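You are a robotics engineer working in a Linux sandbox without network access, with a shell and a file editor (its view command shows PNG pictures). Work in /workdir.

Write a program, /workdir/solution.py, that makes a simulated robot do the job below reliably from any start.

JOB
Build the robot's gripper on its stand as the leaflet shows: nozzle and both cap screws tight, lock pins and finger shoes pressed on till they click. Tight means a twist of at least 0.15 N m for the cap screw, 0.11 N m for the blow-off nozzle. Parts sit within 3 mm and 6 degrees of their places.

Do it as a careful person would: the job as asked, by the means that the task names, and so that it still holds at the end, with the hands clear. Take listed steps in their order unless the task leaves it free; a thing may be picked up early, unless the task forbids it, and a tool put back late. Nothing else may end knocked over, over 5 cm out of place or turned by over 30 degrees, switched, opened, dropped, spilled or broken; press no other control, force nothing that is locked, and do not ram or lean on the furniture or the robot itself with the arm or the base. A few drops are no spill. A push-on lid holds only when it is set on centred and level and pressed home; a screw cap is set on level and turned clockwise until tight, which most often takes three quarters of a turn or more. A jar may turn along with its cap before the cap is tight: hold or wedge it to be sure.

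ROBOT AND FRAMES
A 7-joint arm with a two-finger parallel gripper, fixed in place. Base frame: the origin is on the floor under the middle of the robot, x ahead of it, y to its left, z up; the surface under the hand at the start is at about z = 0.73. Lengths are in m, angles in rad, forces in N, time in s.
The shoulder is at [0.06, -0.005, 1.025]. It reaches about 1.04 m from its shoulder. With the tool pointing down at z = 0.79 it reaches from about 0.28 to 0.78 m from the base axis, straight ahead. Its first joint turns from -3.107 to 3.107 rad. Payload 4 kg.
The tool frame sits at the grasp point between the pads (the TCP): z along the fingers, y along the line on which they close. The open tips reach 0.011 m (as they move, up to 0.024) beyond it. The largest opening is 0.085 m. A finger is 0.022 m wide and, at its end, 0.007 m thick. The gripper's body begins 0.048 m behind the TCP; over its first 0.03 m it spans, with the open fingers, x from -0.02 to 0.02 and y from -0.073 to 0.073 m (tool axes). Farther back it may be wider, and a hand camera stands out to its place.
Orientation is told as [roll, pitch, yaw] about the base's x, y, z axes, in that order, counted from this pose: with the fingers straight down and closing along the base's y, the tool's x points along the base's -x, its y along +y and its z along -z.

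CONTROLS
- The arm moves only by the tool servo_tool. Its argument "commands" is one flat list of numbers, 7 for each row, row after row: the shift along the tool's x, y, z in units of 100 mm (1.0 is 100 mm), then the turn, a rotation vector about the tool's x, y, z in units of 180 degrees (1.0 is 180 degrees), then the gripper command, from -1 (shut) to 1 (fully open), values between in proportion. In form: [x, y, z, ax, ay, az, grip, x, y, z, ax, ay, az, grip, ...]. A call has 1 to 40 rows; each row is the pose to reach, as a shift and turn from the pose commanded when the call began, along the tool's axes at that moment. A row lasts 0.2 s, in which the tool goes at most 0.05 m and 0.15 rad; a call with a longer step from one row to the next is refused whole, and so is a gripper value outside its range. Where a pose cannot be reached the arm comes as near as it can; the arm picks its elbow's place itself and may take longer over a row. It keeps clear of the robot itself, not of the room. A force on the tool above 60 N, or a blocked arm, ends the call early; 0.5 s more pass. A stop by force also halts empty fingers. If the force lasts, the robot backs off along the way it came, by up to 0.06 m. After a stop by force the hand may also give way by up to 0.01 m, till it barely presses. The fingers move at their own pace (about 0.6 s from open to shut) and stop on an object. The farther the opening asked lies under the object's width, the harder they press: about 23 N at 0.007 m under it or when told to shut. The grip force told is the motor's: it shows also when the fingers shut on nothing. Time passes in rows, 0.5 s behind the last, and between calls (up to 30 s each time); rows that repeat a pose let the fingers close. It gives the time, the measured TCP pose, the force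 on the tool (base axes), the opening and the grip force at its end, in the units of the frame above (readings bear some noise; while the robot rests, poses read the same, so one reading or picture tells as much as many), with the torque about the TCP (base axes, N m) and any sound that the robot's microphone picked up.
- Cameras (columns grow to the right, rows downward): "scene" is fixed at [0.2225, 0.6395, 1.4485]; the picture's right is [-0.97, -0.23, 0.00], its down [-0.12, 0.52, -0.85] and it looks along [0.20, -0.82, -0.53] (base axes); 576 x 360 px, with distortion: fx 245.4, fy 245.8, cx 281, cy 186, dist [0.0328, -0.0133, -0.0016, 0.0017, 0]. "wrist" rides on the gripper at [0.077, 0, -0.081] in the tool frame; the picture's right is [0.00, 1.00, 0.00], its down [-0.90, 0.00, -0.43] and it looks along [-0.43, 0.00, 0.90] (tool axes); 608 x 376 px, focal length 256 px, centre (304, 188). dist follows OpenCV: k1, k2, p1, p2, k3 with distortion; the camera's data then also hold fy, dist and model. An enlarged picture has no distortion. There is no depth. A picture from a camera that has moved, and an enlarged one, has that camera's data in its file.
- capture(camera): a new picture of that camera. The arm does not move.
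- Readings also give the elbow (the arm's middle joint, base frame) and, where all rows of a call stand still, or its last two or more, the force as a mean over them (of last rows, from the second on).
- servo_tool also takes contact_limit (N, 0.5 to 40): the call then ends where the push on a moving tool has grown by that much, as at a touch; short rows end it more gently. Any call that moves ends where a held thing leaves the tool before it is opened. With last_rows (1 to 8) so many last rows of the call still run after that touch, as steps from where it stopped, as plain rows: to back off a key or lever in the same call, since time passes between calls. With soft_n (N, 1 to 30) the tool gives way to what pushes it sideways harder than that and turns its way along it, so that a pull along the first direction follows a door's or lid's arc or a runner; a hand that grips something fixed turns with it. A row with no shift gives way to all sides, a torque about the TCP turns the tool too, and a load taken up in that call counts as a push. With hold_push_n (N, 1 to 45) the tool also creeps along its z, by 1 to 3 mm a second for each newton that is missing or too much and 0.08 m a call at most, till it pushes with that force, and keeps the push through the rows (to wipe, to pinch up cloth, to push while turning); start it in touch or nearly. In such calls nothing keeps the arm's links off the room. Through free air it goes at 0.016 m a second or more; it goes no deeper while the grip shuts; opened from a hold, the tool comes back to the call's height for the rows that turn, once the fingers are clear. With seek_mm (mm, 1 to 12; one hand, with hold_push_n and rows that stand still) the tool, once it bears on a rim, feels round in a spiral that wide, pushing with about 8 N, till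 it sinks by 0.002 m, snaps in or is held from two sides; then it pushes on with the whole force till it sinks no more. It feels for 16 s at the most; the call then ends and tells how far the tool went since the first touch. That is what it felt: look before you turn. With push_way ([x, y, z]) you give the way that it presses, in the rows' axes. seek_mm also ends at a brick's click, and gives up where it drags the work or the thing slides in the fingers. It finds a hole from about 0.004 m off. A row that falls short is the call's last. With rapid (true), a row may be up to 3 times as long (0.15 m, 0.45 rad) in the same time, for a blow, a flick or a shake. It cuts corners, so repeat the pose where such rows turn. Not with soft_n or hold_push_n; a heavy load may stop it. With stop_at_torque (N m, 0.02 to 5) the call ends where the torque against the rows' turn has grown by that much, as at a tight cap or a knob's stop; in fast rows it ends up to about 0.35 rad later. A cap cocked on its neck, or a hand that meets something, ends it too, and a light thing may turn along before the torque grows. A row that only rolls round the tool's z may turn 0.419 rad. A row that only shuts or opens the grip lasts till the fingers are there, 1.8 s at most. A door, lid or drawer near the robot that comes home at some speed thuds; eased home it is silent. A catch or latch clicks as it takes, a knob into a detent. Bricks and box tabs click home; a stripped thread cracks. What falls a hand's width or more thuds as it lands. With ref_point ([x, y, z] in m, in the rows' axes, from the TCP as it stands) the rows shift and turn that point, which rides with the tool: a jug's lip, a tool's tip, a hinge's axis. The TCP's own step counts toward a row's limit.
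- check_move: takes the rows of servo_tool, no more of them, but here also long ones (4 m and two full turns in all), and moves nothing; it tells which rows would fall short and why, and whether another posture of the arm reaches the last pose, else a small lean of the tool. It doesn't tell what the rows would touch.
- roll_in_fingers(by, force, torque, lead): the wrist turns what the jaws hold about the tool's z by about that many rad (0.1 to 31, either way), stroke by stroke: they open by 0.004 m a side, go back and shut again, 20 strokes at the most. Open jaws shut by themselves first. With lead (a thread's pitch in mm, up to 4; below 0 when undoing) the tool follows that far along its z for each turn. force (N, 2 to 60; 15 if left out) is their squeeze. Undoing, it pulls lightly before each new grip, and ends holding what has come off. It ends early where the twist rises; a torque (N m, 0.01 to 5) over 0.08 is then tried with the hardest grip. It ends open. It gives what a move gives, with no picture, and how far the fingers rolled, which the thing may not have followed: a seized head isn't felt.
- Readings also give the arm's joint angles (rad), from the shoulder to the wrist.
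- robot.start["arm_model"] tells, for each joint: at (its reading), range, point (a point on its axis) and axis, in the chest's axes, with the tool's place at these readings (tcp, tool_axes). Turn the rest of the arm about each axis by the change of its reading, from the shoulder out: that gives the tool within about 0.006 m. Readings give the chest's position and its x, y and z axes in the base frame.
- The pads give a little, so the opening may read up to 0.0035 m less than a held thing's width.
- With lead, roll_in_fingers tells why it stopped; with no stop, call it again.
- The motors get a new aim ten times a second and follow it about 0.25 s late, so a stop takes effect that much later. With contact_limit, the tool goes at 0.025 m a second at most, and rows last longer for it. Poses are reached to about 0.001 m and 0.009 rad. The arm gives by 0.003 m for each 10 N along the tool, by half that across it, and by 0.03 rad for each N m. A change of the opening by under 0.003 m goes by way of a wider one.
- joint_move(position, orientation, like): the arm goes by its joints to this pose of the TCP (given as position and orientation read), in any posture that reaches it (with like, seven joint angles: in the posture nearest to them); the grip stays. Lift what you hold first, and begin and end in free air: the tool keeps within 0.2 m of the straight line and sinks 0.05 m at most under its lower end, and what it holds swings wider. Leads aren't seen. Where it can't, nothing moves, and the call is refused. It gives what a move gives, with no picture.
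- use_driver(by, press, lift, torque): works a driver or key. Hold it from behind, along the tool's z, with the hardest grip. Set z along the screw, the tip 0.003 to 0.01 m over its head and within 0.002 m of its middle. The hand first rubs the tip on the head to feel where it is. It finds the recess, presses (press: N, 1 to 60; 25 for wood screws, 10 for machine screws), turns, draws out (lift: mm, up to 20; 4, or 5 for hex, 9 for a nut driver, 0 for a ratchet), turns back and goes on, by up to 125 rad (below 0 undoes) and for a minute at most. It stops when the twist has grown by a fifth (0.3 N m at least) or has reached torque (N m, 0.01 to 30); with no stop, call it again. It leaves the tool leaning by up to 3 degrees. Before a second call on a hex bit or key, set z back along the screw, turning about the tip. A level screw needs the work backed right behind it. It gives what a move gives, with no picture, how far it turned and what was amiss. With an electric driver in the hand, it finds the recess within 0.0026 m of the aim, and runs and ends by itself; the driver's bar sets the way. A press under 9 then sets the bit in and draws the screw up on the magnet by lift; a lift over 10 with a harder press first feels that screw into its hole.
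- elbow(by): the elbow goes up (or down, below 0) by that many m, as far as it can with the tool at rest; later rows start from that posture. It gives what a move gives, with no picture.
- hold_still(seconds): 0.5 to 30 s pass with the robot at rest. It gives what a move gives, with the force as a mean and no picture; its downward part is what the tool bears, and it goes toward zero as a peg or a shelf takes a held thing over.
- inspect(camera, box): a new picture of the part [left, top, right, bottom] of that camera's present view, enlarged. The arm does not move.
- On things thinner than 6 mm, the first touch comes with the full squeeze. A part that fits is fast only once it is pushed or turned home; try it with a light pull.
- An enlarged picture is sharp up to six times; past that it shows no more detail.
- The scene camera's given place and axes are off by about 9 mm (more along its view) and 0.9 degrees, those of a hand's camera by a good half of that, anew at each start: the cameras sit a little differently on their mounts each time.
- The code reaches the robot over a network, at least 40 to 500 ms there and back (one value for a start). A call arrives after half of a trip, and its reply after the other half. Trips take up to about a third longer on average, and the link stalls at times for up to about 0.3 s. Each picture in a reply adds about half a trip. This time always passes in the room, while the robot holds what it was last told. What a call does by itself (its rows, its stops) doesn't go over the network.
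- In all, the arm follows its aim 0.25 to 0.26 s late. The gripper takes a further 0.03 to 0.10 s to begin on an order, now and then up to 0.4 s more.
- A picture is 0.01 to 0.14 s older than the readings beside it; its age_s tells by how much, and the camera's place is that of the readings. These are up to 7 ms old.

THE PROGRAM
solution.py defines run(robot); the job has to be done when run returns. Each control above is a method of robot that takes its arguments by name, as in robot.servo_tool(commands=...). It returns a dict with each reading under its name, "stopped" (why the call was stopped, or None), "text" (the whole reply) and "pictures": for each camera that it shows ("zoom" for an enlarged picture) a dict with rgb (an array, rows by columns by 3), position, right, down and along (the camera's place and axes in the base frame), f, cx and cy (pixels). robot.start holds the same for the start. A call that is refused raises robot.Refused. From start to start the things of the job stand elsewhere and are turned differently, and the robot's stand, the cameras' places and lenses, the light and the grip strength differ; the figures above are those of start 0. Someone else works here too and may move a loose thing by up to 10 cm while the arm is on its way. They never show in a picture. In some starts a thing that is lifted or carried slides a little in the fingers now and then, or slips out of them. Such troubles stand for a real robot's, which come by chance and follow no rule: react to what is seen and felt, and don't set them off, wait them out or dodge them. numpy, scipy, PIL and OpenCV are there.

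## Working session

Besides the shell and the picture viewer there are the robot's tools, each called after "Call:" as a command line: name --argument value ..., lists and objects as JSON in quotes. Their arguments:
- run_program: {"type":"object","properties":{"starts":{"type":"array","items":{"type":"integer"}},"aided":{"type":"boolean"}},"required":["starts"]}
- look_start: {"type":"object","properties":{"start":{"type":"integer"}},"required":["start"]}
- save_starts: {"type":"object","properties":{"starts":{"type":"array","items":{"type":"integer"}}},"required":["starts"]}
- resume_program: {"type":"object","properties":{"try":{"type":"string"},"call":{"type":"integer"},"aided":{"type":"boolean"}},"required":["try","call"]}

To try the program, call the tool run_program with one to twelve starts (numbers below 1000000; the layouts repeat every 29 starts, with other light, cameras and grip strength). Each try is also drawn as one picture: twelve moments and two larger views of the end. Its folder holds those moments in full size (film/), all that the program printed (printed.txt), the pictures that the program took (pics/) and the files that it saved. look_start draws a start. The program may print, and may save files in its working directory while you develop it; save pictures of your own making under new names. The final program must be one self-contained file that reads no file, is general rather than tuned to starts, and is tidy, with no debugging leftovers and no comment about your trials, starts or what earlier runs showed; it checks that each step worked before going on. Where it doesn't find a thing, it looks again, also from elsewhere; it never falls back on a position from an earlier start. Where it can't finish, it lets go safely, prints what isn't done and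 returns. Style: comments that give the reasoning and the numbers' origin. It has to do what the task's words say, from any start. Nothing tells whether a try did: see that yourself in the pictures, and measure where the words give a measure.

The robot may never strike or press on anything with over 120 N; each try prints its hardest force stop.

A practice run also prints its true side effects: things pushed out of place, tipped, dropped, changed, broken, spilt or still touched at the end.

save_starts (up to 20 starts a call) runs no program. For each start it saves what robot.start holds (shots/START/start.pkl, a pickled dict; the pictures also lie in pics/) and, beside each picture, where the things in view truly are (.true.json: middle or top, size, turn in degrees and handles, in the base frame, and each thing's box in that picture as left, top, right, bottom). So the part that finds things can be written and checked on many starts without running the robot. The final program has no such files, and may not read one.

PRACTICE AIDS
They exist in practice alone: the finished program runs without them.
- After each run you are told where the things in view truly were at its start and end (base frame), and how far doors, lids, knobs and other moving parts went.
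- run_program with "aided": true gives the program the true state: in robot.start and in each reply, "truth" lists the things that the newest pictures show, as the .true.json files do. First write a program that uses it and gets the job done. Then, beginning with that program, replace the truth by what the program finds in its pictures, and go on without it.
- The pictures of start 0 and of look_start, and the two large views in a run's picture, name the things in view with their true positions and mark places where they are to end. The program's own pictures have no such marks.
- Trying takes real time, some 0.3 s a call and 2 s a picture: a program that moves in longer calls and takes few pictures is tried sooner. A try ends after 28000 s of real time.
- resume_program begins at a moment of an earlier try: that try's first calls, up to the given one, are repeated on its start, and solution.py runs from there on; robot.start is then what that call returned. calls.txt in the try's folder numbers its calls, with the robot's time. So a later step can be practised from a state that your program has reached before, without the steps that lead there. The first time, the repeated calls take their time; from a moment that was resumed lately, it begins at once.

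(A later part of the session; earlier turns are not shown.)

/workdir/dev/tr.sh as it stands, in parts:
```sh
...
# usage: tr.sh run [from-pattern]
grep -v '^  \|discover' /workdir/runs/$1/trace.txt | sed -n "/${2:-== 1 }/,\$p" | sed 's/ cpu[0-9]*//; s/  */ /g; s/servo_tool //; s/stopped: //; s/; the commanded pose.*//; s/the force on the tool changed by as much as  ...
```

Call:
run_program --starts '[32,34,37,40,43,47,51,53,54,56,57,39]' --aided true

```text
start 32: the program ran to its end; ended at 1767 s after 745 calls; force stops 0; side effects: none; picture: runs/027_start32/film.png
truly, at the start (base frame, m): adapter plate middle [0.431, -0.28, 0.737], turned 12.0 degrees; gripper body middle [0.76, -0.141, 0.756], turned 103.0 degrees; steel dowel middle [0.495, 0.099, 0.743], turned 43.0 degrees; jaw sensor middle [0.714, 0.236, 0.751], turned 47.0 degrees; gripper finger middle [0.583, -0.423, 0.758], turned -61.0 degrees; steel dowel middle [0.502, 0.165, 0.743], turned 178.0 degrees; jaw sensor middle [0.468, -0.023, 0.751], turned 44.0 degrees; gripper finger middle [0.514, -0.519, 0.758], turned 83.0 degrees; cap screw middle [0.446, -0.089, 0.743], turned 144.0 degrees; lock pin middle [0.75, 0.099, 0.747], turned -113.0 degrees; finger shoe middle [0.601, 0.149, 0.767], turned 163.0 degrees; cap screw middle [0.527, -0.201, 0.743], turned 65.0 degrees; lock pin middle [0.702, 0.076, 0.747], turned -108.0 degrees; finger shoe middle [0.555, 0.198, 0.767], turned -5.0 degrees; blow-off nozzle middle [0.653, 0.119, 0.788], turned -90.0 degrees
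truly, at the end (base frame, m): adapter plate middle [0.615, -0.072, 0.777], turned -91.0 degrees; gripper body middle [0.604, -0.055, 0.81], turned -91.0 degrees; jaw sensor middle [0.583, -0.03, 0.815], turned 31.0 degrees; gripper finger middle [0.615, -0.088, 0.858], turned -90.0 degrees; jaw sensor middle [0.582, -0.078, 0.815], turned 44.0 degrees; gripper finger middle [0.616, -0.022, 0.858], turned 89.0 degrees; finger shoe middle [0.615, -0.035, 0.884], turned 89.0 degrees; cap screw middle [0.614, -0.121, 0.787], turned -2.0 degrees; lock pin middle [0.615, -0.097, 0.841], turned 163.0 degrees; finger shoe middle [0.615, -0.075, 0.884], turned -90.0 degrees; blow-off nozzle middle [0.613, -0.153, 0.815], turned -116.0 degrees; t-handle hex key middle [0.746, -0.285, 0.796], turned -90.0 degrees; leaflet middle [0.941, -0.076, 0.863], turned -93.0 degrees
745 calls, cpu 109

start 34: the program ran to its end; ended at 2700 s after 1180 calls; force stops 0; side effects: none; picture: runs/027_start34/film.png
truly, at the start (base frame, m): adapter plate middle [0.42, -0.384, 0.737], turned 80.0 degrees; gripper body middle [0.654, -0.285, 0.756], turned -64.0 degrees; steel dowel middle [0.632, 0.05, 0.743], turned 179.0 degrees; jaw sensor middle [0.555, 0.326, 0.751], turned 163.0 degrees; gripper finger middle [0.623, -0.448, 0.758], turned 71.0 degrees; steel dowel middle [0.461, -0.021, 0.743], turned -17.0 degrees; jaw sensor middle [0.477, 0.143, 0.751], turned 70.0 degrees; gripper finger middle [0.485, -0.159, 0.758], turned 122.0 degrees; cap screw middle [0.616, -0.144, 0.753], turned -68.0 degrees; lock pin middle [0.516, -0.049, 0.747], turned 106.0 degrees; finger shoe middle [0.605, 0.215, 0.767], turned 114.0 degrees; cap screw middle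 [0.471, 0.007, 0.743], turned 86.0 degrees; lock pin middle [0.519, 0.148, 0.747], turned -150.0 degrees; finger shoe middle [0.651, 0.229, 0.767], turned -29.0 degrees; blow-off nozzle middle [0.653, 0.119, 0.788], turned -90.0 degrees
truly, at the end (base frame, m): adapter plate middle [0.615, -0.072, 0.777], turned -89.0 degrees; gripper body middle [0.604, -0.056, 0.81], turned -89.0 degrees; jaw sensor middle [0.581, -0.032, 0.815], turned 133.0 degrees; gripper finger middle [0.623, -0.448, 0.758], turned 71.0 degrees; jaw sensor middle [0.477, 0.143, 0.751], turned 70.0 degrees; gripper finger middle [0.485, -0.159, 0.758], turned 122.0 degrees; cap screw middle [0.614, 0.011, 0.787], turned 128.0 degrees; lock pin middle [0.516, -0.049, 0.747], turned 106.0 degrees; finger shoe middle [0.605, 0.215, 0.767], turned 114.0 degrees; cap screw middle [0.616, -0.121, 0.787], turned -12.0 degrees; lock pin middle [0.519, 0.148, 0.747], turned -150.0 degrees; finger shoe middle [0.651, 0.229, 0.767], turned -29.0 degrees; blow-off nozzle middle [0.616, -0.153, 0.815], turned -118.0 degrees; t-handle hex key middle [0.747, -0.286, 0.796], turned -90.0 degrees; leaflet middle [0.944, -0.055, 0.863], turned -85.0 degrees
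Trouble with tightening the screws: the hex key has left the fingers.
Trouble with tightening the screws: the hex key has left the fingers.
Trouble with tightening the screws: the key does not go into the screw.
Trouble with tightening the screws: the key does not go into the screw.
^^^^^^
  File "solution.py", line 1305, in go
    arrived = arm.follow(poses + [T, T], opening)
  File "solution.py", line 2088, in g
    if after: after(r, *a, **k)
              ~~~~~^^^^^^^^^^^^
  File "solution.py", line 2126, in stroke
    if REC.t > OPT.get('cap', 2700): raise RuntimeError('time cap')
                                     ^^^^^^^^^^^^^^^^^^^^^^^^^^^^^^
RuntimeError: time cap

1180 calls, cpu 193

start 37: the program ran to its end; ended at 2179 s after 880 calls; force stops 0; side effects: none; picture: runs/027_start37/film.png
truly, at the start (base frame, m): adapter plate middle [0.68, -0.364, 0.737], turned -97.0 degrees; gripper body middle [0.713, -0.115, 0.758], turned -128.0 degrees; jaw sensor middle [0.53, 0.414, 0.751], turned -61.0 degrees; gripper finger middle [0.764, -0.44, 0.758], turned -28.0 degrees; steel dowel middle [0.653, 0.421, 0.743], turned 53.0 degrees; jaw sensor middle [0.552, 0.018, 0.751], turned 105.0 degrees; gripper finger middle [0.816, -0.311, 0.758], turned 68.0 degrees; cap screw middle [0.528, 0.306, 0.743], turned -99.0 degrees; lock pin middle [0.781, 0.153, 0.738], turned -68.0 degrees; finger shoe middle [0.653, 0.32, 0.767], turned 76.0 degrees; cap screw middle [0.778, 0.197, 0.743], turned 151.0 degrees; lock pin middle [0.769, 0.018, 0.747], turned -16.0 degrees; finger shoe middle [0.707, 0.319, 0.767], turned 176.0 degrees; blow-off nozzle middle [0.703, 0.219, 0.788], turned -90.0 degrees; t-handle hex key middle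 [0.798, -0.185, 0.796], turned -90.0 degrees
truly, at the end (base frame, m): adapter plate middle [0.665, 0.028, 0.777], turned -90.0 degrees; gripper body middle [0.655, 0.045, 0.81], turned -90.0 degrees; jaw sensor middle [0.633, 0.021, 0.815], turned -106.0 degrees; gripper finger middle [0.666, 0.078, 0.858], turned 90.0 degrees; jaw sensor middle [0.633, 0.069, 0.815], turned 104.0 degrees; gripper finger middle [0.665, 0.012, 0.858], turned -91.0 degrees; cap screw middle [0.665, -0.021, 0.787], turned 131.0 degrees; lock pin middle [0.665, 0.003, 0.841], turned -165.0 degrees; finger shoe middle [0.666, 0.025, 0.884], turned 90.0 degrees; cap screw middle [0.665, 0.111, 0.787], turned 37.0 degrees; lock pin middle [0.666, 0.087, 0.841], turned -90.0 degrees; finger shoe middle [0.666, 0.065, 0.884], turned -90.0 degrees; blow-off nozzle middle [0.665, -0.053, 0.815], turned -101.0 degrees; t-handle hex key middle [0.797, -0.184, 0.796], turned -90.0 degrees; leaflet middle [0.964, 0.044, 0.863], turned -92.0 degrees
Trouble with tightening the screws: the key does not go into the screw.
880 calls, cpu 140

start 40: the program ran to its end; ended at 1619 s after 702 calls; force stops 0; side effects: none; picture: runs/027_start40/film.png
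truly, at the start (base frame, m): adapter plate middle [0.488, -0.279, 0.737], turned -125.0 degrees; gripper body middle [0.457, -0.056, 0.756], turned 85.0 degrees; steel dowel middle [0.793, 0.275, 0.743], turned 156.0 degrees; jaw sensor middle [0.584, -0.051, 0.751], turned -85.0 degrees; gripper finger middle [0.691, -0.09, 0.758], turned -173.0 degrees; steel dowel middle [0.638, 0.003, 0.753], turned -64.0 degrees; jaw sensor middle [0.508, 0.287, 0.751], turned 135.0 degrees; gripper finger middle [0.66, -0.274, 0.758], turned 52.0 degrees; cap screw middle [0.758, 0.109, 0.743], turned 100.0 degrees; lock pin middle [0.571, 0.295, 0.755], turned 45.0 degrees; finger shoe middle [0.62, 0.241, 0.767], turned 118.0 degrees; lock pin middle [0.517, 0.232, 0.747], turned 34.0 degrees; finger shoe middle [0.622, 0.288, 0.767], turned 89.0 degrees; blow-off nozzle middle [0.703, 0.219, 0.788], turned -90.0 degrees
truly, at the end (base frame, m): adapter plate middle [0.665, 0.028, 0.777], turned -90.0 degrees; gripper body middle [0.654, 0.045, 0.81], turned -90.0 degrees; jaw sensor middle [0.632, 0.021, 0.815], turned -100.0 degrees; gripper finger middle [0.665, 0.078, 0.858], turned 90.0 degrees; jaw sensor middle [0.633, 0.069, 0.815], turned 104.0 degrees; gripper finger middle [0.665, 0.012, 0.858], turned -90.0 degrees; cap screw middle [0.665, -0.021, 0.787], turned 168.0 degrees; lock pin middle [0.665, 0.087, 0.841], turned 137.0 degrees; finger shoe middle [0.665, 0.025, 0.884], turned 90.0 degrees; cap screw middle [0.666, 0.111, 0.787], turned 41.0 degrees; lock pin middle [0.665, 0.003, 0.841], turned 94.0 degrees; finger shoe middle [0.665, 0.065, 0.884], turned 89.0 degrees; blow-off nozzle middle [0.664, -0.053, 0.815], turned -100.0 degrees; t-handle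 hex key middle [0.796, -0.185, 0.796], turned -90.0 degrees; leaflet middle [0.943, 0.074, 0.863], turned -89.0 degrees
702 calls, cpu 123

start 43: the program ran to its end; ended at 2573 s after 1206 calls; force stops 0; side effects: none; picture: runs/027_start43/film.png
truly, at the start (base frame, m): adapter plate middle [0.557, -0.382, 0.737], turned 15.0 degrees; gripper body middle [0.469, -0.248, 0.756], turned -15.0 degrees; steel dowel middle [0.606, 0.257, 0.743], turned 139.0 degrees; jaw sensor middle [0.709, 0.063, 0.751], turned 72.0 degrees; gripper finger middle [0.675, -0.29, 0.758], turned -79.0 degrees; steel dowel middle [0.516, -0.068, 0.743], turned 132.0 degrees; jaw sensor middle [0.722, 0.122, 0.738], turned -85.0 degrees; gripper finger middle [0.845, -0.407, 0.758], turned 144.0 degrees; lock pin middle [0.784, -0.027, 0.747], turned 107.0 degrees; finger shoe middle [0.639, 0.128, 0.767], turned -95.0 degrees; lock pin middle [0.63, -0.021, 0.758], turned -125.0 degrees; finger shoe middle [0.593, 0.167, 0.767], turned -159.0 degrees; blow-off nozzle middle [0.653, 0.069, 0.788], turned -90.0 degrees
truly, at the end (base frame, m): adapter plate middle [0.615, -0.121, 0.777], turned -91.0 degrees; gripper body middle [0.604, -0.105, 0.81], turned -91.0 degrees; jaw sensor middle [0.582, -0.081, 0.815], turned 71.0 degrees; gripper finger middle [0.615, -0.072, 0.858], turned 89.0 degrees; jaw sensor middle [0.582, -0.129, 0.815], turned -44.0 degrees; gripper finger middle [0.615, -0.138, 0.858], turned -91.0 degrees; lock pin middle [0.615, -0.147, 0.841], turned -179.0 degrees; finger shoe middle [0.615, -0.085, 0.884], turned -91.0 degrees; cap screw middle [0.614, -0.171, 0.787], turned 115.0 degrees; finger shoe middle [0.615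, -0.125, 0.884], turned 89.0 degrees; blow-off nozzle middle [0.614, -0.203, 0.815], turned -100.0 degrees; t-handle hex key middle [0.746, -0.334, 0.796], turned -90.0 degrees; leaflet middle [0.928, -0.016, 0.863], turned -91.0 degrees
Trouble with tightening the screws: the hex key has left the fingers.
Trouble with tightening the screws: the hex key has left the fingers.
1206 calls, cpu 182

start 47: the program ran to its end; ended at 1676 s after 700 calls; force stops 0; side effects: none; picture: runs/027_start47/film.png
truly, at the start (base frame, m): adapter plate middle [0.384, -0.221, 0.737], turned 60.0 degrees; gripper body middle [0.674, -0.383, 0.756], turned 98.0 degrees; steel dowel middle [0.751, 0.085, 0.743], turned -7.0 degrees; jaw sensor middle [0.536, 0.374, 0.751], turned -62.0 degrees; gripper finger middle [0.591, -0.374, 0.758], turned -10.0 degrees; steel dowel middle [0.594, 0.357, 0.743], turned -166.0 degrees; jaw sensor middle [0.775, -0.099, 0.751], turned 80.0 degrees; gripper finger middle [0.653, -0.211, 0.758], turned -20.0 degrees; cap screw middle [0.483, -0.074, 0.743], turned -108.0 degrees; lock pin middle [0.749, 0.044, 0.747], turned -15.0 degrees; finger shoe middle [0.646, 0.228, 0.767], turned 90.0 degrees; cap screw middle [0.481, 0.191, 0.743], turned -87.0 degrees; lock pin middle [0.577, 0.132, 0.756], turned -154.0 degrees; finger shoe middle [0.572, 0.283, 0.767], turned -112.0 degrees; blow-off nozzle middle [0.653, 0.169, 0.788], turned -90.0 degrees; t-handle hex key middle [0.748, -0.235, 0.796], turned -90.0 degrees
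truly, at the end (base frame, m): adapter plate middle [0.615, -0.022, 0.777], turned -91.0 degrees; gripper body middle [0.604, -0.005, 0.81], turned -91.0 degrees; jaw sensor middle [0.583, 0.019, 0.815], turned -102.0 degrees; gripper finger middle [0.616, 0.028, 0.858], turned 89.0 degrees; jaw sensor middle [0.582, -0.029, 0.815], turned 95.0 degrees; gripper finger middle [0.615, -0.038, 0.858], turned -91.0 degrees; cap screw middle [0.614, -0.071, 0.787], turned 169.0 degrees; lock pin middle [0.615, -0.047, 0.841], turned -105.0 degrees; finger shoe middle [0.616, 0.015, 0.884], turned 90.0 degrees; cap screw middle [0.616, 0.061, 0.787], turned -34.0 degrees; lock pin middle [0.616, 0.037, 0.841], turned -152.0 degrees; finger shoe middle [0.615, -0.025, 0.884], turned -91.0 degrees; blow-off nozzle middle [0.614, -0.103, 0.815], turned -119.0 degrees; t-handle hex key middle [0.749, -0.235, 0.796], turned -90.0 degrees; leaflet middle [0.921, 0.025, 0.863], turned -95.0 degrees
700 calls, cpu 101

start 51: the program ran to its end; ended at 1745 s after 695 calls; force stops 0; side effects: none; picture: runs/027_start51/film.png
truly, at the start (base frame, m): adapter plate middle [0.439, -0.344, 0.737], turned 91.0 degrees; gripper body middle [0.707, -0.351, 0.756], turned -58.0 degrees; steel dowel middle [0.74, 0.265, 0.743], turned 60.0 degrees; jaw sensor middle [0.514, 0.301, 0.751], turned -107.0 degrees; gripper finger middle [0.432, -0.052, 0.758], turned 117.0 degrees; steel dowel middle [0.616, 0.422, 0.743], turned -25.0 degrees; jaw sensor middle [0.714, 0.318, 0.738], turned 112.0 degrees; gripper finger middle [0.544, -0.104, 0.758], turned 0.0 degrees; cap screw middle [0.702, 0.077, 0.743], turned -58.0 degrees; lock pin middle [0.698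, 0.006, 0.747], turned -7.0 degrees; finger shoe middle [0.553, 0.258, 0.767], turned 145.0 degrees; cap screw middle [0.53, 0.171, 0.743], turned 28.0 degrees; lock pin middle [0.502, 0.085, 0.747], turned 129.0 degrees; finger shoe middle [0.613, 0.242, 0.767], turned 110.0 degrees; blow-off nozzle middle [0.653, 0.219, 0.788], turned -90.0 degrees; t-handle hex key middle [0.748, -0.185, 0.796], turned -90.0 degrees
truly, at the end (base frame, m): adapter plate middle [0.615, 0.028, 0.777], turned -90.0 degrees; gripper body middle [0.604, 0.045, 0.81], turned -90.0 degrees; jaw sensor middle [0.583, 0.069, 0.815], turned -106.0 degrees; gripper finger middle [0.615, 0.012, 0.858], turned -90.0 degrees; jaw sensor middle [0.582, 0.021, 0.815], turned 104.0 degrees; gripper finger middle [0.615, 0.078, 0.858], turned 90.0 degrees; cap screw middle [0.615, 0.111, 0.787], turned 23.0 degrees; lock pin middle [0.615, 0.087, 0.841], turned 83.0 degrees; finger shoe middle [0.615, 0.065, 0.884], turned 90.0 degrees; cap screw middle [0.615, -0.021, 0.787], turned 51.0 degrees; lock pin middle [0.615, 0.003, 0.841], turned 25.0 degrees; finger shoe middle [0.615, 0.025, 0.884], turned 91.0 degrees; blow-off nozzle middle [0.615, -0.053, 0.815], turned -101.0 degrees; t-handle hex key middle [0.747, -0.184, 0.796], turned -90.0 degrees; leaflet middle [0.953, 0.163, 0.863], turned -94.0 degrees
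695 calls, cpu 117

start 53: the program ran to its end; ended at 2808 s after 1151 calls; force stops 0; side effects: gr nozzle is still touched; picture: runs/027_start53/film.png
truly, at the start (base frame, m): adapter plate middle [0.505, -0.268, 0.737], turned -174.0 degrees; gripper body middle [0.607, -0.119, 0.756], turned -63.0 degrees; steel dowel middle [0.595, 0.156, 0.743], turned -26.0 degrees; jaw sensor middle [0.789, -0.032, 0.751], turned -8.0 degrees; gripper finger middle [0.855, -0.365, 0.758], turned 167.0 degrees; steel dowel middle [0.711, 0.117, 0.743], turned 14.0 degrees; jaw sensor middle [0.73, -0.131, 0.751], turned -134.0 degrees; gripper finger middle [0.838, -0.419, 0.758], turned -50.0 degrees; lock pin middle [0.605, 0.081, 0.747], turned 140.0 degrees; finger shoe middle [0.715, 0.254, 0.767], turned -46.0 degrees; cap screw middle [0.555, 0.203, 0.743], turned 122.0 degrees; finger shoe middle [0.669, 0.208, 0.767], turned -96.0 degrees; blow-off nozzle middle [0.753, 0.169, 0.788], turned -90.0 degrees; t-handle hex key middle [0.848, -0.235, 0.796], turned -90.0 degrees
truly, at the end (base frame, m): adapter plate middle [0.714, -0.021, 0.777], turned -91.0 degrees; gripper body middle [0.704, -0.004, 0.81], turned -91.0 degrees; jaw sensor middle [0.789, -0.032, 0.751], turned -8.0 degrees; gripper finger middle [0.855, -0.365, 0.758], turned 167.0 degrees; jaw sensor middle [0.705, 0.169, 0.763], turned -60.0 degrees; gripper finger middle [0.838, -0.419, 0.758], turned -50.0 degrees; lock pin middle [0.605, 0.081, 0.747], turned 140.0 degrees; cap screw middle [0.714, -0.071, 0.787], turned -6.0 degrees; finger shoe middle [0.669, 0.208, 0.767], turned -96.0 degrees; blow-off nozzle middle [0.713, -0.103, 0.815], turned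 -117.0 degrees; t-handle hex key middle [0.847, -0.236, 0.796], turned -91.0 degrees; leaflet middle [1.0, 0.044, 0.863], turned -102.0 degrees
Trouble with tightening the screws: the key does not go into the screw.
Trouble with tightening the screws: the right screw did not stand in its thread.
ion.py", line 2024, in tighten_nozzle
    arm.follow([arm.aim], 0)
    ~~~~~~~~~~^^^^^^^^^^^^^^
  File "solution.py", line 2088, in g
    if after: after(r, *a, **k)
              ~~~~~^^^^^^^^^^^^
  File "solution.py", line 2126, in stroke
    if REC.t > OPT.get('cap', 2700): raise RuntimeError('time cap')
                                     ^^^^^^^^^^^^^^^^^^^^^^^^^^^^^^
RuntimeError: time cap

1151 calls, cpu 167

start 54: the program ran to its end; ended at 878 s after 178 calls; force stops 0; side effects: none; picture: runs/027_start54/film.png
truly, at the start (base frame, m): adapter plate middle [0.546, -0.375, 0.737], turned 81.0 degrees; gripper body middle [0.667, -0.166, 0.756], turned -107.0 degrees; steel dowel middle [0.739, 0.162, 0.743], turned -71.0 degrees; jaw sensor middle [0.526, 0.087, 0.751], turned 23.0 degrees; gripper finger middle [0.558, -0.15, 0.758], turned -143.0 degrees; steel dowel middle [0.527, -0.009, 0.743], turned -3.0 degrees; jaw sensor middle [0.63, 0.152, 0.751], turned 28.0 degrees; gripper finger middle [0.764, -0.273, 0.758], turned -70.0 degrees; cap screw middle [0.614, 0.099, 0.745], turned 46.0 degrees; lock pin middle [0.71, 0.05, 0.747], turned 169.0 degrees; finger shoe middle [0.642, 0.328, 0.767], turned -61.0 degrees; cap screw middle [0.58, -0.099, 0.743], turned 154.0 degrees; lock pin middle [0.73, 0.199, 0.747], turned 138.0 degrees; finger shoe middle [0.589, 0.269, 0.767], turned 148.0 degrees; blow-off nozzle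 middle [0.653, 0.219, 0.788], turned -90.0 degrees; t-handle hex key middle [0.748, -0.185, 0.796], turned -90.0 degrees
truly, at the end (base frame, m): adapter plate middle [0.546, -0.375, 0.737], turned 81.0 degrees; gripper body middle [0.667, -0.166, 0.756], turned -107.0 degrees; steel dowel middle [0.739, 0.162, 0.743], turned -71.0 degrees; jaw sensor middle [0.526, 0.087, 0.751], turned 23.0 degrees; gripper finger middle [0.558, -0.15, 0.758], turned -143.0 degrees; steel dowel middle [0.527, -0.009, 0.743], turned -3.0 degrees; jaw sensor middle [0.63, 0.152, 0.751], turned 28.0 degrees; gripper finger middle [0.764, -0.273, 0.758], turned -70.0 degrees; cap screw middle [0.614, 0.099, 0.745], turned 46.0 degrees; lock pin middle [0.71, 0.05, 0.747], turned 169.0 degrees; finger shoe middle [0.642, 0.328, 0.767], turned -61.0 degrees; cap screw middle [0.58, -0.099, 0.743], turned 154.0 degrees; lock pin middle [0.73, 0.199, 0.747], turned 138.0 degrees; finger shoe middle [0.589, 0.269, 0.767], turned 148.0 degrees; blow-off nozzle middle [0.653, 0.219, 0.788], turned -90.0 degrees; t-handle hex key middle [0.748, -0.185, 0.796], turned -90.0 degrees
Trouble with clearing the stand: the cap screw could not be taken up.
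Trouble with clearing the stand: the cap screw could not be taken up.
Trouble with clearing the stand: the cap screw could not be taken up.
Trouble with clearing the stand: the cap screw could not be taken up.
Trouble with clearing the stand: the cap screw could not be taken up.
Trouble with clearing the stand: the cap screw could not be taken up.
Not done: clearing the stand, mounting the plate, mounting the left dowel, mounting the right dowel, mounting the body, mounting the left screw, mounting the right screw, tightening the screws, putting the key back, mounting the nozzle, tightening the nozzle, mounting the left sensor, mounting the right sensor, mounting the left finger, mounting the right finger, mounting the left pin, mounting the right pin, mounting the left shoe, mounting the right shoe.
178 calls, cpu 629

start 56: the program ran to its end; ended at 1903 s after 858 calls; force stops 0; side effects: none; picture: runs/027_start56/film.png
truly, at the start (base frame, m): adapter plate middle [0.488, -0.235, 0.737], turned -83.0 degrees; gripper body middle [0.692, -0.029, 0.758], turned -97.0 degrees; steel dowel middle [0.589, 0.388, 0.743], turned -140.0 degrees; jaw sensor middle [0.482, 0.272, 0.738], turned -99.0 degrees; gripper finger middle [0.641, -0.443, 0.758], turned -35.0 degrees; steel dowel middle [0.459, 0.218, 0.743], turned -75.0 degrees; jaw sensor middle [0.694, 0.199, 0.751], turned -151.0 degrees; gripper finger middle [0.493, 0.01, 0.758], turned 63.0 degrees; cap screw middle [0.596, -0.089, 0.753], turned 134.0 degrees; lock pin middle [0.409, 0.091, 0.747], turned 7.0 degrees; finger shoe middle [0.617, 0.264, 0.767], turned -100.0 degrees; cap screw middle [0.493, -0.104, 0.743], turned 6.0 degrees; lock pin middle [0.542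, -0.026, 0.747], turned -92.0 degrees; finger shoe middle [0.651, 0.203, 0.767], turned -85.0 degrees; blow-off nozzle middle [0.653, 0.169, 0.788], turned -90.0 degrees
truly, at the end (base frame, m): adapter plate middle [0.614, -0.022, 0.777], turned -91.0 degrees; gripper body middle [0.604, -0.005, 0.81], turned -91.0 degrees; jaw sensor middle [0.582, -0.029, 0.815], turned 146.0 degrees; gripper finger middle [0.616, 0.028, 0.858], turned 89.0 degrees; jaw sensor middle [0.583, 0.02, 0.815], turned -168.0 degrees; gripper finger middle [0.614, -0.039, 0.858], turned -91.0 degrees; cap screw middle [0.613, -0.071, 0.787], turned 125.0 degrees; lock pin middle [0.614, -0.047, 0.841], turned -100.0 degrees; finger shoe middle [0.615, -0.026, 0.884], turned -91.0 degrees; cap screw middle [0.616, 0.061, 0.787], turned 103.0 degrees; lock pin middle [0.616, 0.037, 0.841], turned 131.0 degrees; finger shoe middle [0.616, 0.015, 0.884], turned -92.0 degrees; blow-off nozzle middle [0.613, -0.103, 0.815], turned -120.0 degrees; t-handle hex key middle [0.748, -0.235, 0.796], turned -90.0 degrees; leaflet middle [0.945, 0.046, 0.863], turned -93.0 degrees
Trouble with mounting the right sensor: the jaw sensor has left the fingers.
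Trouble with mounting the left finger: the finger stays 6 mm above its place.
858 calls, cpu 157

start 57: the program ran to its end; ended at 2701 s after 1166 calls; force stops 0; side effects: none; picture: runs/027_start57/film.png
truly, at the start (base frame, m): adapter plate middle [0.535, -0.312, 0.737], turned -98.0 degrees; gripper body middle [0.833, -0.067, 0.756], turned -88.0 degrees; steel dowel middle [0.646, 0.342, 0.743], turned -109.0 degrees; jaw sensor middle [0.562, -0.12, 0.751], turned -105.0 degrees; gripper finger middle [0.656, -0.231, 0.758], turned 17.0 degrees; jaw sensor middle [0.603, 0.061, 0.751], turned -103.0 degrees; gripper finger middle [0.737, -0.269, 0.758], turned 81.0 degrees; cap screw middle [0.683, -0.102, 0.753], turned 157.0 degrees; finger shoe middle [0.744, 0.228, 0.767], turned -121.0 degrees; cap screw middle [0.698, -0.185, 0.735], turned 46.0 degrees; lock pin middle [0.724, 0.286, 0.756], turned -80.0 degrees; finger shoe middle [0.679, 0.133, 0.767], turned -154.0 degrees; blow-off nozzle middle [0.753, 0.119, 0.788], turned -90.0 degrees; t-handle hex key middle [0.848, -0.285, 0.796], turned -90.0 degrees
truly, at the end (base frame, m): adapter plate middle [0.714, -0.071, 0.777], turned -92.0 degrees; gripper body middle [0.704, -0.055, 0.81], turned -92.0 degrees; jaw sensor middle [0.562, -0.12, 0.751], turned -105.0 degrees; gripper finger middle [0.656, -0.231, 0.758], turned 17.0 degrees; jaw sensor middle [0.603, 0.061, 0.751], turned -103.0 degrees; gripper finger middle [0.737, -0.269, 0.758], turned 81.0 degrees; lock pin middle [0.785, 0.084, 0.756], turned 115.0 degrees; finger shoe middle [0.744, 0.228, 0.767], turned -121.0 degrees; cap screw middle [0.713, -0.121, 0.787], turned -38.0 degrees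; lock pin middle [0.724, 0.286, 0.756], turned -80.0 degrees; finger shoe middle [0.679, 0.133, 0.767], turned -154.0 degrees; blow-off nozzle middle [0.753, 0.119, 0.788], turned -90.0 degrees; t-handle hex key middle [0.846, -0.285, 0.796], turned -90.0 degrees; calculator middle [0.995, -0.51, 0.74], turned -104.0 degrees; leaflet middle [0.988, -0.053, 0.863], turned -89.0 degrees
Trouble with finding the things: the hex key is not to be seen.
Trouble with clearing the stand: the cap screw could not be taken up.
Trouble with mounting the body: the gripper body stays 13 mm above its place.
Trouble with tightening the screws: the key does not go into the screw.
^^^^^^
  File "solution.py", line 1305, in go
    arrived = arm.follow(poses + [T, T], opening)
  File "solution.py", line 2088, in g
    if after: after(r, *a, **k)
              ~~~~~^^^^^^^^^^^^
  File "solution.py", line 2126, in stroke
    if REC.t > OPT.get('cap', 2700): raise RuntimeError('time cap')
                                     ^^^^^^^^^^^^^^^^^^^^^^^^^^^^^^
RuntimeError: time cap

1166 calls, cpu 303

start 39: the program ran to its end; ended at 1974 s after 886 calls; force stops 0; side effects: none; picture: runs/027_start39/film.png
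truly, at the start (base frame, m): adapter plate middle [0.417, -0.321, 0.737], turned -57.0 degrees; gripper body middle [0.642, -0.266, 0.756], turned 71.0 degrees; jaw sensor middle [0.513, 0.284, 0.751], turned -102.0 degrees; gripper finger middle [0.773, -0.196, 0.758], turned 26.0 degrees; steel dowel middle [0.634, 0.074, 0.743], turned -36.0 degrees; jaw sensor middle [0.732, 0.038, 0.751], turned 121.0 degrees; gripper finger middle [0.892, -0.363, 0.758], turned 53.0 degrees; lock pin middle [0.829, 0.229, 0.747], turned 155.0 degrees; finger shoe middle [0.555, 0.132, 0.767], turned -101.0 degrees; lock pin middle [0.729, 0.144, 0.747], turned -20.0 degrees; finger shoe middle [0.586, 0.055, 0.739], turned -167.0 degrees; blow-off nozzle middle [0.653, 0.119, 0.788], turned -90.0 degrees
truly, at the end (base frame, m): adapter plate middle [0.615, -0.072, 0.777], turned -90.0 degrees; gripper body middle [0.604, -0.056, 0.81], turned -90.0 degrees; jaw sensor middle [0.582, -0.031, 0.815], turned -102.0 degrees; gripper finger middle [0.615, -0.023, 0.858], turned 90.0 degrees; jaw sensor middle [0.582, -0.08, 0.815], turned 122.0 degrees; gripper finger middle [0.615, -0.088, 0.858], turned -90.0 degrees; cap screw middle [0.614, -0.121, 0.787], turned -92.0 degrees; lock pin middle [0.615, -0.014, 0.841], turned -25.0 degrees; finger shoe middle [0.615, -0.036, 0.884], turned -90.0 degrees; cap screw middle [0.615, 0.011, 0.787], turned 126.0 degrees; lock pin middle [0.615, -0.098, 0.84], turned -125.0 degrees; finger shoe middle [0.615, -0.075, 0.884], turned -90.0 degrees; blow-off nozzle middle [0.614, -0.153, 0.815], turned -121.0 degrees; t-handle hex key middle [0.747, -0.284, 0.796], turned -90.0 degrees; leaflet middle [0.93, -0.055, 0.863], turned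 -89.0 degrees
886 calls, cpu 187
```

```bash
cd /workdir; for s in 32 34 37 40 43 47 51 53 54 56 57 39; do echo "$s: $(grep -a '== ' runs/027_start$s/trace.txt | sed 's/\[[0-9]* \([0-9]*\)s cpu[0-9]*\] == \([0-9]*\).*/\2@\1/' | tr '\n' ' ')"; done; echo; grep -v "^\[[0-9 a-z]*\]     \." runs/027_start34/trace.txt | sed -n '/== 8/,/== 9/p' | sed 's/ cpu[0-9]*//; s/  */ /g' | grep -v "stroke 0.1\|press 5\|measure" | cut -c1-130 | head -230
```

```text
32: 0@0 1@122 2@122 3@200 4@252 5@297 6@353 7@409 8@470 9@1104 10@1154 11@1197 12@1348 13@1397 14@1442 15@1490 16@1543 17@1589 18@1637 19@1689 
34: 0@0 1@123 2@265 3@317 4@364 5@411 6@494 7@550 8@610 8@720 8@829 8@1836 8@2293 9@2405 10@2458 11@2501 12@2651 
37: 0@0 1@166 2@166 3@230 4@281 5@329 6@380 7@438 8@498 8@1027 9@1338 10@1395 11@1438 12@1590 13@1640 14@1688 15@1780 16@1871 17@1928 18@2090 19@2138 
40: 0@0 1@148 2@234 3@282 4@321 5@365 6@414 7@468 8@511 9@1026 10@1078 11@1116 12@1263 13@1309 14@1347 15@1395 16@1447 17@1494 18@1542 19@1581 
43: 0@0 1@176 2@261 3@306 4@354 5@398 6@439 7@492 8@546 8@956 8@1694 9@1866 10@1913 11@1952 12@2099 13@2138 14@2244 15@2294 16@2388 17@2444 18@2494 19@2534 
47: 0@0 1@149 2@149 3@220 4@271 5@322 6@378 7@432 8@484 9@1056 10@1106 11@1147 12@1299 13@1348 14@1397 15@1443 16@1492 17@1539 18@1591 19@1632 
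51: 0@0 1@152 2@152 3@225 4@272 5@314 6@398 7@445 8@500 9@1006 10@1058 11@1100 12@1252 13@1299 14@1456 15@1505 16@1554 17@1601 18@1661 19@1704 
53: 0@0 1@117 2@195 3@247 4@303 5@356 6@434 7@503 8@569 8@2239 8@2350 9@2570 10@2626 11@2674 
54: 0@0 1@145 1@274 1@402 1@523 1@640 1@760 
56: 0@0 1@146 2@219 3@262 4@307 5@352 6@399 7@451 8@503 9@1099 10@1146 11@1184 12@1331 13@1387 13@1457 14@1557 14@1611 15@1661 16@1709 17@1772 18@1823 19@1861 
57: 0@0 0@215 1@401 1@638 2@638 3@684 4@734 5@806 5@896 6@957 7@1013 8@1194 8@2068 9@2657 
39: 0@0 1@192 2@229 3@271 4@315 5@368 6@419 7@473 8@517 9@1092 10@1140 11@1179 12@1331 13@1379 14@1419 15@1499 16@1588 17@1666 18@1712 19@1752 

[269 610s] == 8 tightening the screws
[271 621s] . servo_tool {'contact_limit': 3} | stopped in row 12: the force on the tool changed by as much as was asked; the comma
[272 623s] press 4 None z 101.4 F [-0.7 0.4 3.6]
[273 624s] tap cap screw 4 rise 0.2 top 77.2
[281 648s] . servo_tool {'contact_limit': 3} | stopped in row 12: the force on the tool changed by as much as was asked; the comma
[282 649s] press 4 None z 101.4 F [-1. 1.1 4.7]
[283 651s] tap cap screw 4 rise 0.2 top 77.2
[293 669s] plan 15/15 w72 o84/84 c0.1/0.1 at[ -0. -12.]
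[302 690s] pick True width 72.0
[303 694s] !! TROUBLE <run_path>.Trouble: the hex key has left the fingers
[305 698s] discover hex key
[315 713s] discover hex key [-152. 130. 9.] b0.75
[319 720s] == 8 tightening the screws
[321 730s] . servo_tool {'contact_limit': 3} | stopped in row 12: the force on the tool changed by as much as was asked; the comma
[322 732s] press 4 None z 101.5 F [-2.1 -0.1 3. ]
[323 733s] tap cap screw 4 rise 0.1 top 77.3
[331 757s] . servo_tool {'contact_limit': 3} | stopped in row 13: the force on the tool changed by as much as was asked; the comma
[332 759s] press 4 None z 101.2 F [-1.4 -0.2 3.2]
[333 760s] tap cap screw 4 rise -0.2 top 77.0
[343 779s] plan 0/3 w72 o78/84 c0.6/0.2 at[ 0. -4.]>57/30 w72 o84/84 c2.4/0.3 at[-7. -9.]
[350 795s] pick True width 72.1
[351 798s] !! TROUBLE <run_path>.Trouble: the hex key has left the fingers
[353 802s] discover hex key
[364 822s] discover hex key [-152. 131. 9.] b0.75
[368 829s] == 8 tightening the screws
[370 838s] . servo_tool {'contact_limit': 3} | stopped in row 12: the force on the tool changed by as much as was asked; the comma
[371 840s] press 4 None z 101.4 F [-1.8 -0.3 4.6]
[372 842s] tap cap screw 4 rise -0.1 top 77.2
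[378 862s] . servo_tool {'contact_limit': 3} | stopped in row 12: the force on the tool changed by as much as was asked; the comma
[379 864s] press 4 None z 101.4 F [-1.3 -0.1 4. ]
[380 865s] tap cap screw 4 rise 0.2 top 77.2
[388 880s] plan 0/3 w72 o84/84 c0.5/0.2 at[ 0. -4.]>57/30 w72 o84/84 c2.4/0.3 at[-7. -9.]
[396 897s] pick True width 71.9
[401 910s] lowered [ 0.1 -0.2 0.1] F [-2.4 0.9 5.7]
[407 922s] plan 60/30 w72 o84/84 c2.6/0.3 at[-7. -9.]
[417 946s] pick True width 71.8
[422 965s] . servo_tool {'contact_limit': 2} | stopped in row 18: the force on the tool changed by as much as was asked; the comma
[423 966s] press 2 None z 30.2 F [0.2 0.3 2.5]
[425 968s] tip [-1.3 0.1 3.2] 1.4deg err [-0.3 0.5 -0.3] dyaw -0.3 tilt 1/0
[425 968s] range 136.9
[427 977s] screw [ 0.6 -3.7] err [-0.6 -4.1 0.2] tilt 0/0
[429 982s] . servo_tool {'contact_limit': 4} | stopped in row 7: the force on the tool changed by as much as was asked; the comman
[429 982s] poke [-60.9 0.4 77.5]
[432 987s] . servo_tool {'contact_limit': 4} | stopped in row 8: the force on the tool changed by as much as was asked; the comman
[432 987s] poke [-60.8 0.6 77.5]
[435 992s] . servo_tool {'contact_limit': 4} | stopped in row 8: the force on the tool changed by as much as was asked; the comman
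[435 992s] poke [-61.4 1.9 77.7]
[438 996s] . servo_tool {'contact_limit': 4} | stopped in row 7: the force on the tool changed by as much as was asked; the comman
[438 996s] poke [-62.1 1.2 77.5]
[441 1001s] . servo_tool {'contact_limit': 4} | stopped in row 8: the force on the tool changed by as much as was asked; the comma
[441 1001s] poke [-62.3 0.1 77.8]
[444 1006s] . servo_tool {'contact_limit': 4} | stopped in row 7: the force on the tool changed by as much as was asked; the comma
[444 1006s] poke [-61.3 -0.9 77.5]
[447 1010s] . servo_tool {'contact_limit': 4} | stopped in row 7: the force on the tool changed by as much as was asked; the comma
[447 1010s] poke [-59.4 -0.4 77.6]
[450 1015s] . servo_tool {'contact_limit': 4} | stopped in row 7: the force on the tool changed by as much as was asked; the comma
[450 1015s] poke [-59.3 1.3 77.6]
[453 1020s] . servo_tool {'contact_limit': 4} | stopped in row 8: the force on the tool changed by as much as was asked; the comma
[453 1020s] poke [-60.7 3.2 77.5]
[456 1024s] . servo_tool {'contact_limit': 4} | stopped in row 8: the force on the tool changed by as much as was asked; the comma
[456 1024s] poke [-61.7 2.7 77.7]
[459 1029s] . servo_tool {'contact_limit': 4} | stopped in row 7: the force on the tool changed by as much as was asked; the comma
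[459 1029s] poke [-63.6 1.9 77.6]
[462 1034s] . servo_tool {'contact_limit': 4} | stopped in row 8: the force on the tool changed by as much as was asked; the comma
[462 1034s] poke [-63.3 0.2 77.6]
[465 1038s] . servo_tool {'contact_limit': 4} | stopped in row 8: the force on the tool changed by as much as was asked; the comma
[465 1038s] poke [-63.6 -0.9 77.6]
[468 1043s] . servo_tool {'contact_limit': 4} | stopped in row 8: the force on the tool changed by as much as was asked; the comma
[468 1043s] poke [-63.2 -1.9 77.6]
[471 1048s] . servo_tool {'contact_limit': 4} | stopped in row 6: the force on the tool changed by as much as was asked; the comma
[471 1048s] poke [-61.3 -2.2 77.6]
[474 1052s] . servo_tool {'contact_limit': 4} | stopped in row 7: the force on the tool changed by as much as was asked; the comma
[474 1052s] poke [-60.1 -2.1 77.7]
[477 1057s] . servo_tool {'contact_limit': 4} | stopped in row 7: the force on the tool changed by as much as was asked; the comma
[477 1057s] poke [-59.1 -1.2 77.6]
[480 1061s] . servo_tool {'contact_limit': 4} | stopped in row 7: the force on the tool changed by as much as was asked; the comma
[480 1061s] poke [-58.1 -0.1 76.8]
[484 1068s] . servo_tool {'contact_limit': 4} | stopped in row 8: the force on the tool changed by as much as was asked; the comma
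[484 1068s] poke [-58.9 1.2 77.7]
[487 1073s] . servo_tool {'contact_limit': 4} | stopped in row 8: the force on the tool changed by as much as was asked; the comma
[487 1073s] poke [-60.2 2.8 77.7]
[488 1074s] NOT in [ 2.4 -1.9 7.7] F [ 0.6 0.4 -0.3] top 77.2
[490 1088s] . servo_tool {'contact_limit': 2} | stopped in row 19: the force on the tool changed by as much as was asked; the comm
[491 1089s] press 2 None z 28.3 F [-0.2 -0.2 2.3]
[493 1091s] tip [0.3 0.1 0.1] 0.1deg err [-1. 1.1 -0.3] dyaw -0.2 tilt 0/1
[495 1100s] screw [0.5 0.2] err [-0. -3.9 0.2] tilt 0/0
[497 1105s] . servo_tool {'contact_limit': 4} | stopped in row 7: the force on the tool changed by as much as was asked; the comma
[497 1105s] poke [-62. 0.2 77.4]
[500 1110s] . servo_tool {'contact_limit': 4} | stopped in row 8: the force on the tool changed by as much as was asked; the comma
[500 1110s] poke [-61.9 0.5 77.3]
[503 1114s] . servo_tool {'contact_limit': 4} | stopped in row 8: the force on the tool changed by as much as was asked; the comma
[503 1114s] poke [-62. 1.3 77.2]
[506 1119s] . servo_tool {'contact_limit': 4} | stopped in row 7: the force on the tool changed by as much as was asked; the comma
[506 1119s] poke [-63. 0.8 77.5]
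[509 1124s] . servo_tool {'contact_limit': 4} | stopped in row 7: the force on the tool changed by as much as was asked; the comma
[509 1124s] poke [-62.9 -0.3 77.5]
[512 1129s] . servo_tool {'contact_limit': 4} | stopped in row 8: the force on the tool changed by as much as was asked; the comma
[512 1129s] poke [-61.4 -0.9 77.3]
[515 1133s] . servo_tool {'contact_limit': 4} | stopped in row 8: the force on the tool changed by as much as was asked; the comma
[515 1133s] poke [-60.4 -0.7 77.4]
[518 1138s] . servo_tool {'contact_limit': 4} | stopped in row 8: the force on the tool changed by as much as was asked; the comma
[518 1138s] poke [-60.8 0.6 77.2]
[521 1143s] . servo_tool {'contact_limit': 4} | stopped in row 8: the force on the tool changed by as much as was asked; the comma
[521 1143s] poke [-61.8 3. 77.4]
[524 1148s] . servo_tool {'contact_limit': 4} | stopped in row 8: the force on the tool changed by as much as was asked; the comma
[524 1148s] poke [-63.9 2.9 77.4]
[527 1152s] . servo_tool {'contact_limit': 4} | stopped in row 8: the force on the tool changed by as much as was asked; the comma
[527 1152s] poke [-65.2 1.6 77.4]
[530 1157s] . servo_tool {'contact_limit': 4} | stopped in row 8: the force on the tool changed by as much as was asked; the comma
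[530 1157s] poke [-65.1 0.4 77.4]
[533 1162s] . servo_tool {'contact_limit': 4} | stopped in row 12: the force on the tool changed by as much as was asked; the comm
[533 1162s] poke [-66.3 -0.9 72.5]
[533 1162s] entered [-1.7 4.4 -4.6] F [0.2 1. 0.3] top 77.2
[538 1175s] . servo_tool {'contact_limit': 4} | stopped in row 8: the force on the tool changed by as much as was asked; the comma
[538 1175s] poke [-67.4 -2.6 77.3]
[541 1181s] . servo_tool {'contact_limit': 4} | stopped in row 11: the force on the tool changed by as much as was asked; the comm
[541 1181s] poke [-66.3 -1.1 72.4]
[541 1181s] entered [-0.2 -0.1 -4.1] F [ 0.3 -0.4 0.5] top 76.6
[541 1181s] tips [ 0.1 -0.1 -0. ]
[546 1194s] . servo_tool {'contact_limit': 4} | stopped in row 8: the force on the tool changed by as much as was asked; the comma
[546 1194s] poke [-68. -1.4 76.9]
[549 1199s] . servo_tool {'contact_limit': 4} | stopped in row 7: the force on the tool changed by as much as was asked; the comma
[549 1199s] poke [-68.2 -1.4 77. ]
[552 1204s] . servo_tool {'contact_limit': 4} | stopped in row 8: the force on the tool changed by as much as was asked; the comma
[552 1204s] poke [-67.9 -0.6 76.9]
[555 1209s] . servo_tool {'contact_limit': 4} | stopped in row 8: the force on the tool changed by as much as was asked; the comma
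[555 1209s] poke [-68.8 -0.9 77. ]
[558 1213s] . servo_tool {'contact_limit': 4} | stopped in row 7: the force on the tool changed by as much as was asked; the comma
[558 1213s] poke [-70. -2.6 76.8]
[561 1218s] . servo_tool {'contact_limit': 4} | stopped in row 8: the force on the tool changed by as much as was asked; the comma
[561 1218s] poke [-68.4 -2.8 76.8]
[564 1223s] . servo_tool {'contact_limit': 4} | stopped in row 7: the force on the tool changed by as much as was asked; the comma
[564 1223s] poke [-67.2 -2.5 77. ]
[567 1228s] . servo_tool {'contact_limit': 4} | stopped in row 11: the force on the tool changed by as much as was asked; the comm
[567 1228s] poke [-65.7 -0.9 72.1]
[567 1228s] entered [ 0.3 -0.9 -4. ] F [0.2 0.5 0.4] top 76.1
[567 1228s] tips [-0.3 -0.3 0.2]
[572 1242s] . servo_tool {'contact_limit': 4} | stopped in row 7: the force on the tool changed by as much as was asked; the comma
[572 1242s] poke [-68.4 -1.4 76.5]
[575 1247s] . servo_tool {'contact_limit': 4} | stopped in row 10: the force on the tool changed by as much as was asked; the comm
[575 1247s] poke [-66.7 -1. 71.6]
[575 1247s] entered [-0.4 0.2 -4.2] F [-0.4 0. 1. ] top 75.8
[575 1247s] tips [ 0.2 -0. -0.1]
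[580 1260s] . servo_tool {'contact_limit': 4} | stopped in row 7: the force on the tool changed by as much as was asked; the comma
[580 1260s] poke [-67.2 -2.9 76.3]
[583 1265s] . servo_tool {'contact_limit': 4} | stopped in row 7: the force on the tool changed by as much as was asked; the comma
[583 1265s] poke [-67.3 -1.8 76.4]
[586 1270s] . servo_tool {'contact_limit': 4} | stopped in row 11: the force on the tool changed by as much as was asked; the comm
[586 1270s] poke [-65.8 -0.5 71.7]
[586 1270s] entered [ 1. -0.4 -3.7] F [ 1.2 -1.4 0.6] top 75.3
[586 1270s] tips [-0.4 0. 0.2]
[591 1284s] . servo_tool {'contact_limit': 4} | stopped in row 8: the force on the tool changed by as much as was asked; the comma
[591 1284s] poke [-66.1 -0.8 74.5]
[592 1286s] entered [ 0.4 0. -3.9] F [ 1.2 -1. 2.3] top 75.1
[592 1286s] tips [-0.1 0.1 0.1]
[597 1299s] . servo_tool {'contact_limit': 4} | stopped in row 6: the force on the tool changed by as much as was asked; the comma
[597 1299s] poke [-67.7 -1.7 75.6]
[600 1304s] . servo_tool {'contact_limit': 4} | stopped in row 8: the force on the tool changed by as much as was asked; the comma
[600 1304s] poke [-67.6 -1.5 75.8]
[603 1308s] . servo_tool {'contact_limit': 4} | stopped in row 7: the force on the tool changed by as much as was asked; the comma
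[603 1308s] poke [-67.6 0.1 75.6]
[606 1313s] . servo_tool {'contact_limit': 4} | stopped in row 7: the force on the tool changed by as much as was asked; the comma
[606 1313s] poke [-68.8 -0.9 75.5]
[609 1317s] . servo_tool {'contact_limit': 4} | stopped in row 7: the force on the tool changed by as much as was asked; the comma
[609 1317s] poke [-68.5 -1.9 75.5]
[612 1322s] . servo_tool {'contact_limit': 4} | stopped in row 8: the force on the tool changed by as much as was asked; the comma
[612 1322s] poke [-68.2 -3.2 75.6]
[615 1327s] . servo_tool {'contact_limit': 4} | stopped in row 8: the force on the tool changed by as much as was asked; the comma
[615 1327s] poke [-67.3 -2.7 75.4]
[618 1332s] . servo_tool {'contact_limit': 4} | stopped in row 11: the force on the tool changed by as much as was asked; the comm
[618 1332s] poke [-65.8 -0.7 70.7]
[618 1332s] entered [ 0. -0.7 -4.1] F [-0.6 -0.4 0.5] top 74.8
[618 1332s] tips [-0.1 -0.3 0.1]
[623 1346s] . servo_tool {'contact_limit': 4} | stopped in row 7: the force on the tool changed by as much as was asked; the comma
[623 1346s] poke [-67.4 -2. 75.4]
[626 1350s] . servo_tool {'contact_limit': 4} | stopped in row 8: the force on the tool changed by as much as was asked; the comma
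[626 1350s] poke [-68.4 -2.7 75.4]
[629 1355s] . servo_tool {'contact_limit': 4} | stopped in row 7: the force on the tool changed by as much as was asked; the comma
[629 1355s] poke [-68.2 -1.1 75.2]
[632 1360s] . servo_tool {'contact_limit': 4} | stopped in row 8: the force on the tool changed by as much as was asked; the comma
[632 1360s] poke [-69. -0.8 75.4]
[635 1364s] . servo_tool {'contact_limit': 4} | stopped in row 7: the force on the tool changed by as much as was asked; the comma
[635 1364s] poke [-68.7 -2.5 75.3]
[638 1369s] . servo_tool {'contact_limit': 4} | stopped in row 7: the force on the tool changed by as much as was asked; the comma
[638 1369s] poke [-67.6 -3.3 75.3]
[641 1374s] . servo_tool {'contact_limit': 4} | stopped in row 7: the force on the tool changed by as much as was asked; the comma
[641 1374s] poke [-67.2 -3.2 75.2]
[644 1379s] . servo_tool {'contact_limit': 4} | stopped in row 11: the force on the tool changed by as much as was asked; the comm
[644 1379s] poke [-66.6 -0.4 70.6]
[644 1379s] entered [ 0.5 0.3 -3.8] F [-0.4 -0.7 0.4] top 74.4
[644 1379s] tips [-0.1 0.2 0.1]
[649 1392s] . servo_tool {'contact_limit': 4} | stopped in row 8: the force on the tool changed by as much as was asked; the comma
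[649 1392s] poke [-68.5 -2.8 74.8]
[652 1397s] . servo_tool {'contact_limit': 4} | stopped in row 8: the force on the tool changed by as much as was asked; the comma
[652 1397s] poke [-68.3 -2.2 75.2]
[655 1402s] . servo_tool {'contact_limit': 4} | stopped in row 11: the force on the tool changed by as much as was asked; the comm
[655 1402s] poke [-66.2 -0.7 70.1]
[655 1402s] entered [ 0.9 -0.4 -4. ] F [-0.2 -0.9 1.3] top 74.1
[655 1402s] tips [-0.4 -0. 0.2]
[660 1416s] . servo_tool {'contact_limit': 4} | stopped in row 7: the force on the tool changed by as much as was asked; the comma
[660 1416s] poke [-68.1 -2.5 74.7]
[663 1421s] . servo_tool {'contact_limit': 4} | stopped in row 7: the force on the tool changed by as much as was asked; the comma
[663 1421s] poke [-68.3 -2.2 74.7]
[666 1425s] . servo_tool {'contact_limit': 4} | stopped in row 7: the force on the tool changed by as much as was asked; the comma
[666 1425s] poke [-68.1 -1. 74.8]
[669 1430s] . servo_tool {'contact_limit': 4} | stopped in row 7: the force on the tool changed by as much as was asked; the comma
[669 1430s] poke [-69.3 -1.5 74.4]
[672 1435s] . servo_tool {'contact_limit': 4} | stopped in row 8: the force on the tool changed by as much as was asked; the comma
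[672 1435s] poke [-68.9 -2.6 74.7]
[675 1439s] . servo_tool {'contact_limit': 4} | stopped in row 7: the force on the tool changed by as much as was asked; the comma
[675 1439s] poke [-68.5 -3.8 74.6]
[678 1444s] . servo_tool {'contact_limit': 4} | stopped in row 8: the force on the tool changed by as much as was asked; the comma
[678 1444s] poke [-67.4 -3. 74.7]
[681 1449s] . servo_tool {'contact_limit': 4} | stopped in row 11: the force on the tool changed by as much as was asked; the comm
[681 1449s] poke [-66.2 -0.8 69.8]
[681 1449s] entered [ 0.2 -0.5 -3.9] F [ 0.6 -0.7 1.4] top 73.8
[681 1449s] tips [-0.2 -0.2 0.1]
[686 1463s] . servo_tool {'contact_limit': 4} | stopped in row 7: the force on the tool changed by as much as was asked; the comma
[686 1463s] poke [-68.3 -2.1 74.6]
[689 1467s] . servo_tool {'contact_limit': 4} | stopped in row 7: the force on the tool changed by as much as was asked; the comma
[689 1467s] poke [-68.1 -2. 74.4]
[692 1472s] . servo_tool {'contact_limit': 4} | stopped in row 8: the force on the tool changed by as much as was asked; the comma
[692 1472s] poke [-68.1 -0.9 74.3]
[695 1477s] . servo_tool {'contact_limit': 4} | stopped in row 7: the force on the tool changed by as much as was asked; the comma
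[695 1477s] poke [-69.8 -1.2 74.6]
[698 1481s] . servo_tool {'contact_limit': 4} | stopped in row 7: the force on the tool changed by as much as was asked; the comma
[698 1481s] poke [-69.7 -3.1 74.6]
[701 1486s] . servo_tool {'contact_limit': 4} | stopped in row 7: the force on the tool changed by as much as was asked; the comma
[701 1486s] poke [-68.5 -3.8 74.4]
[704 1490s] . servo_tool {'contact_limit': 4} | stopped in row 7: the force on the tool changed by as much as was asked; the comma
```

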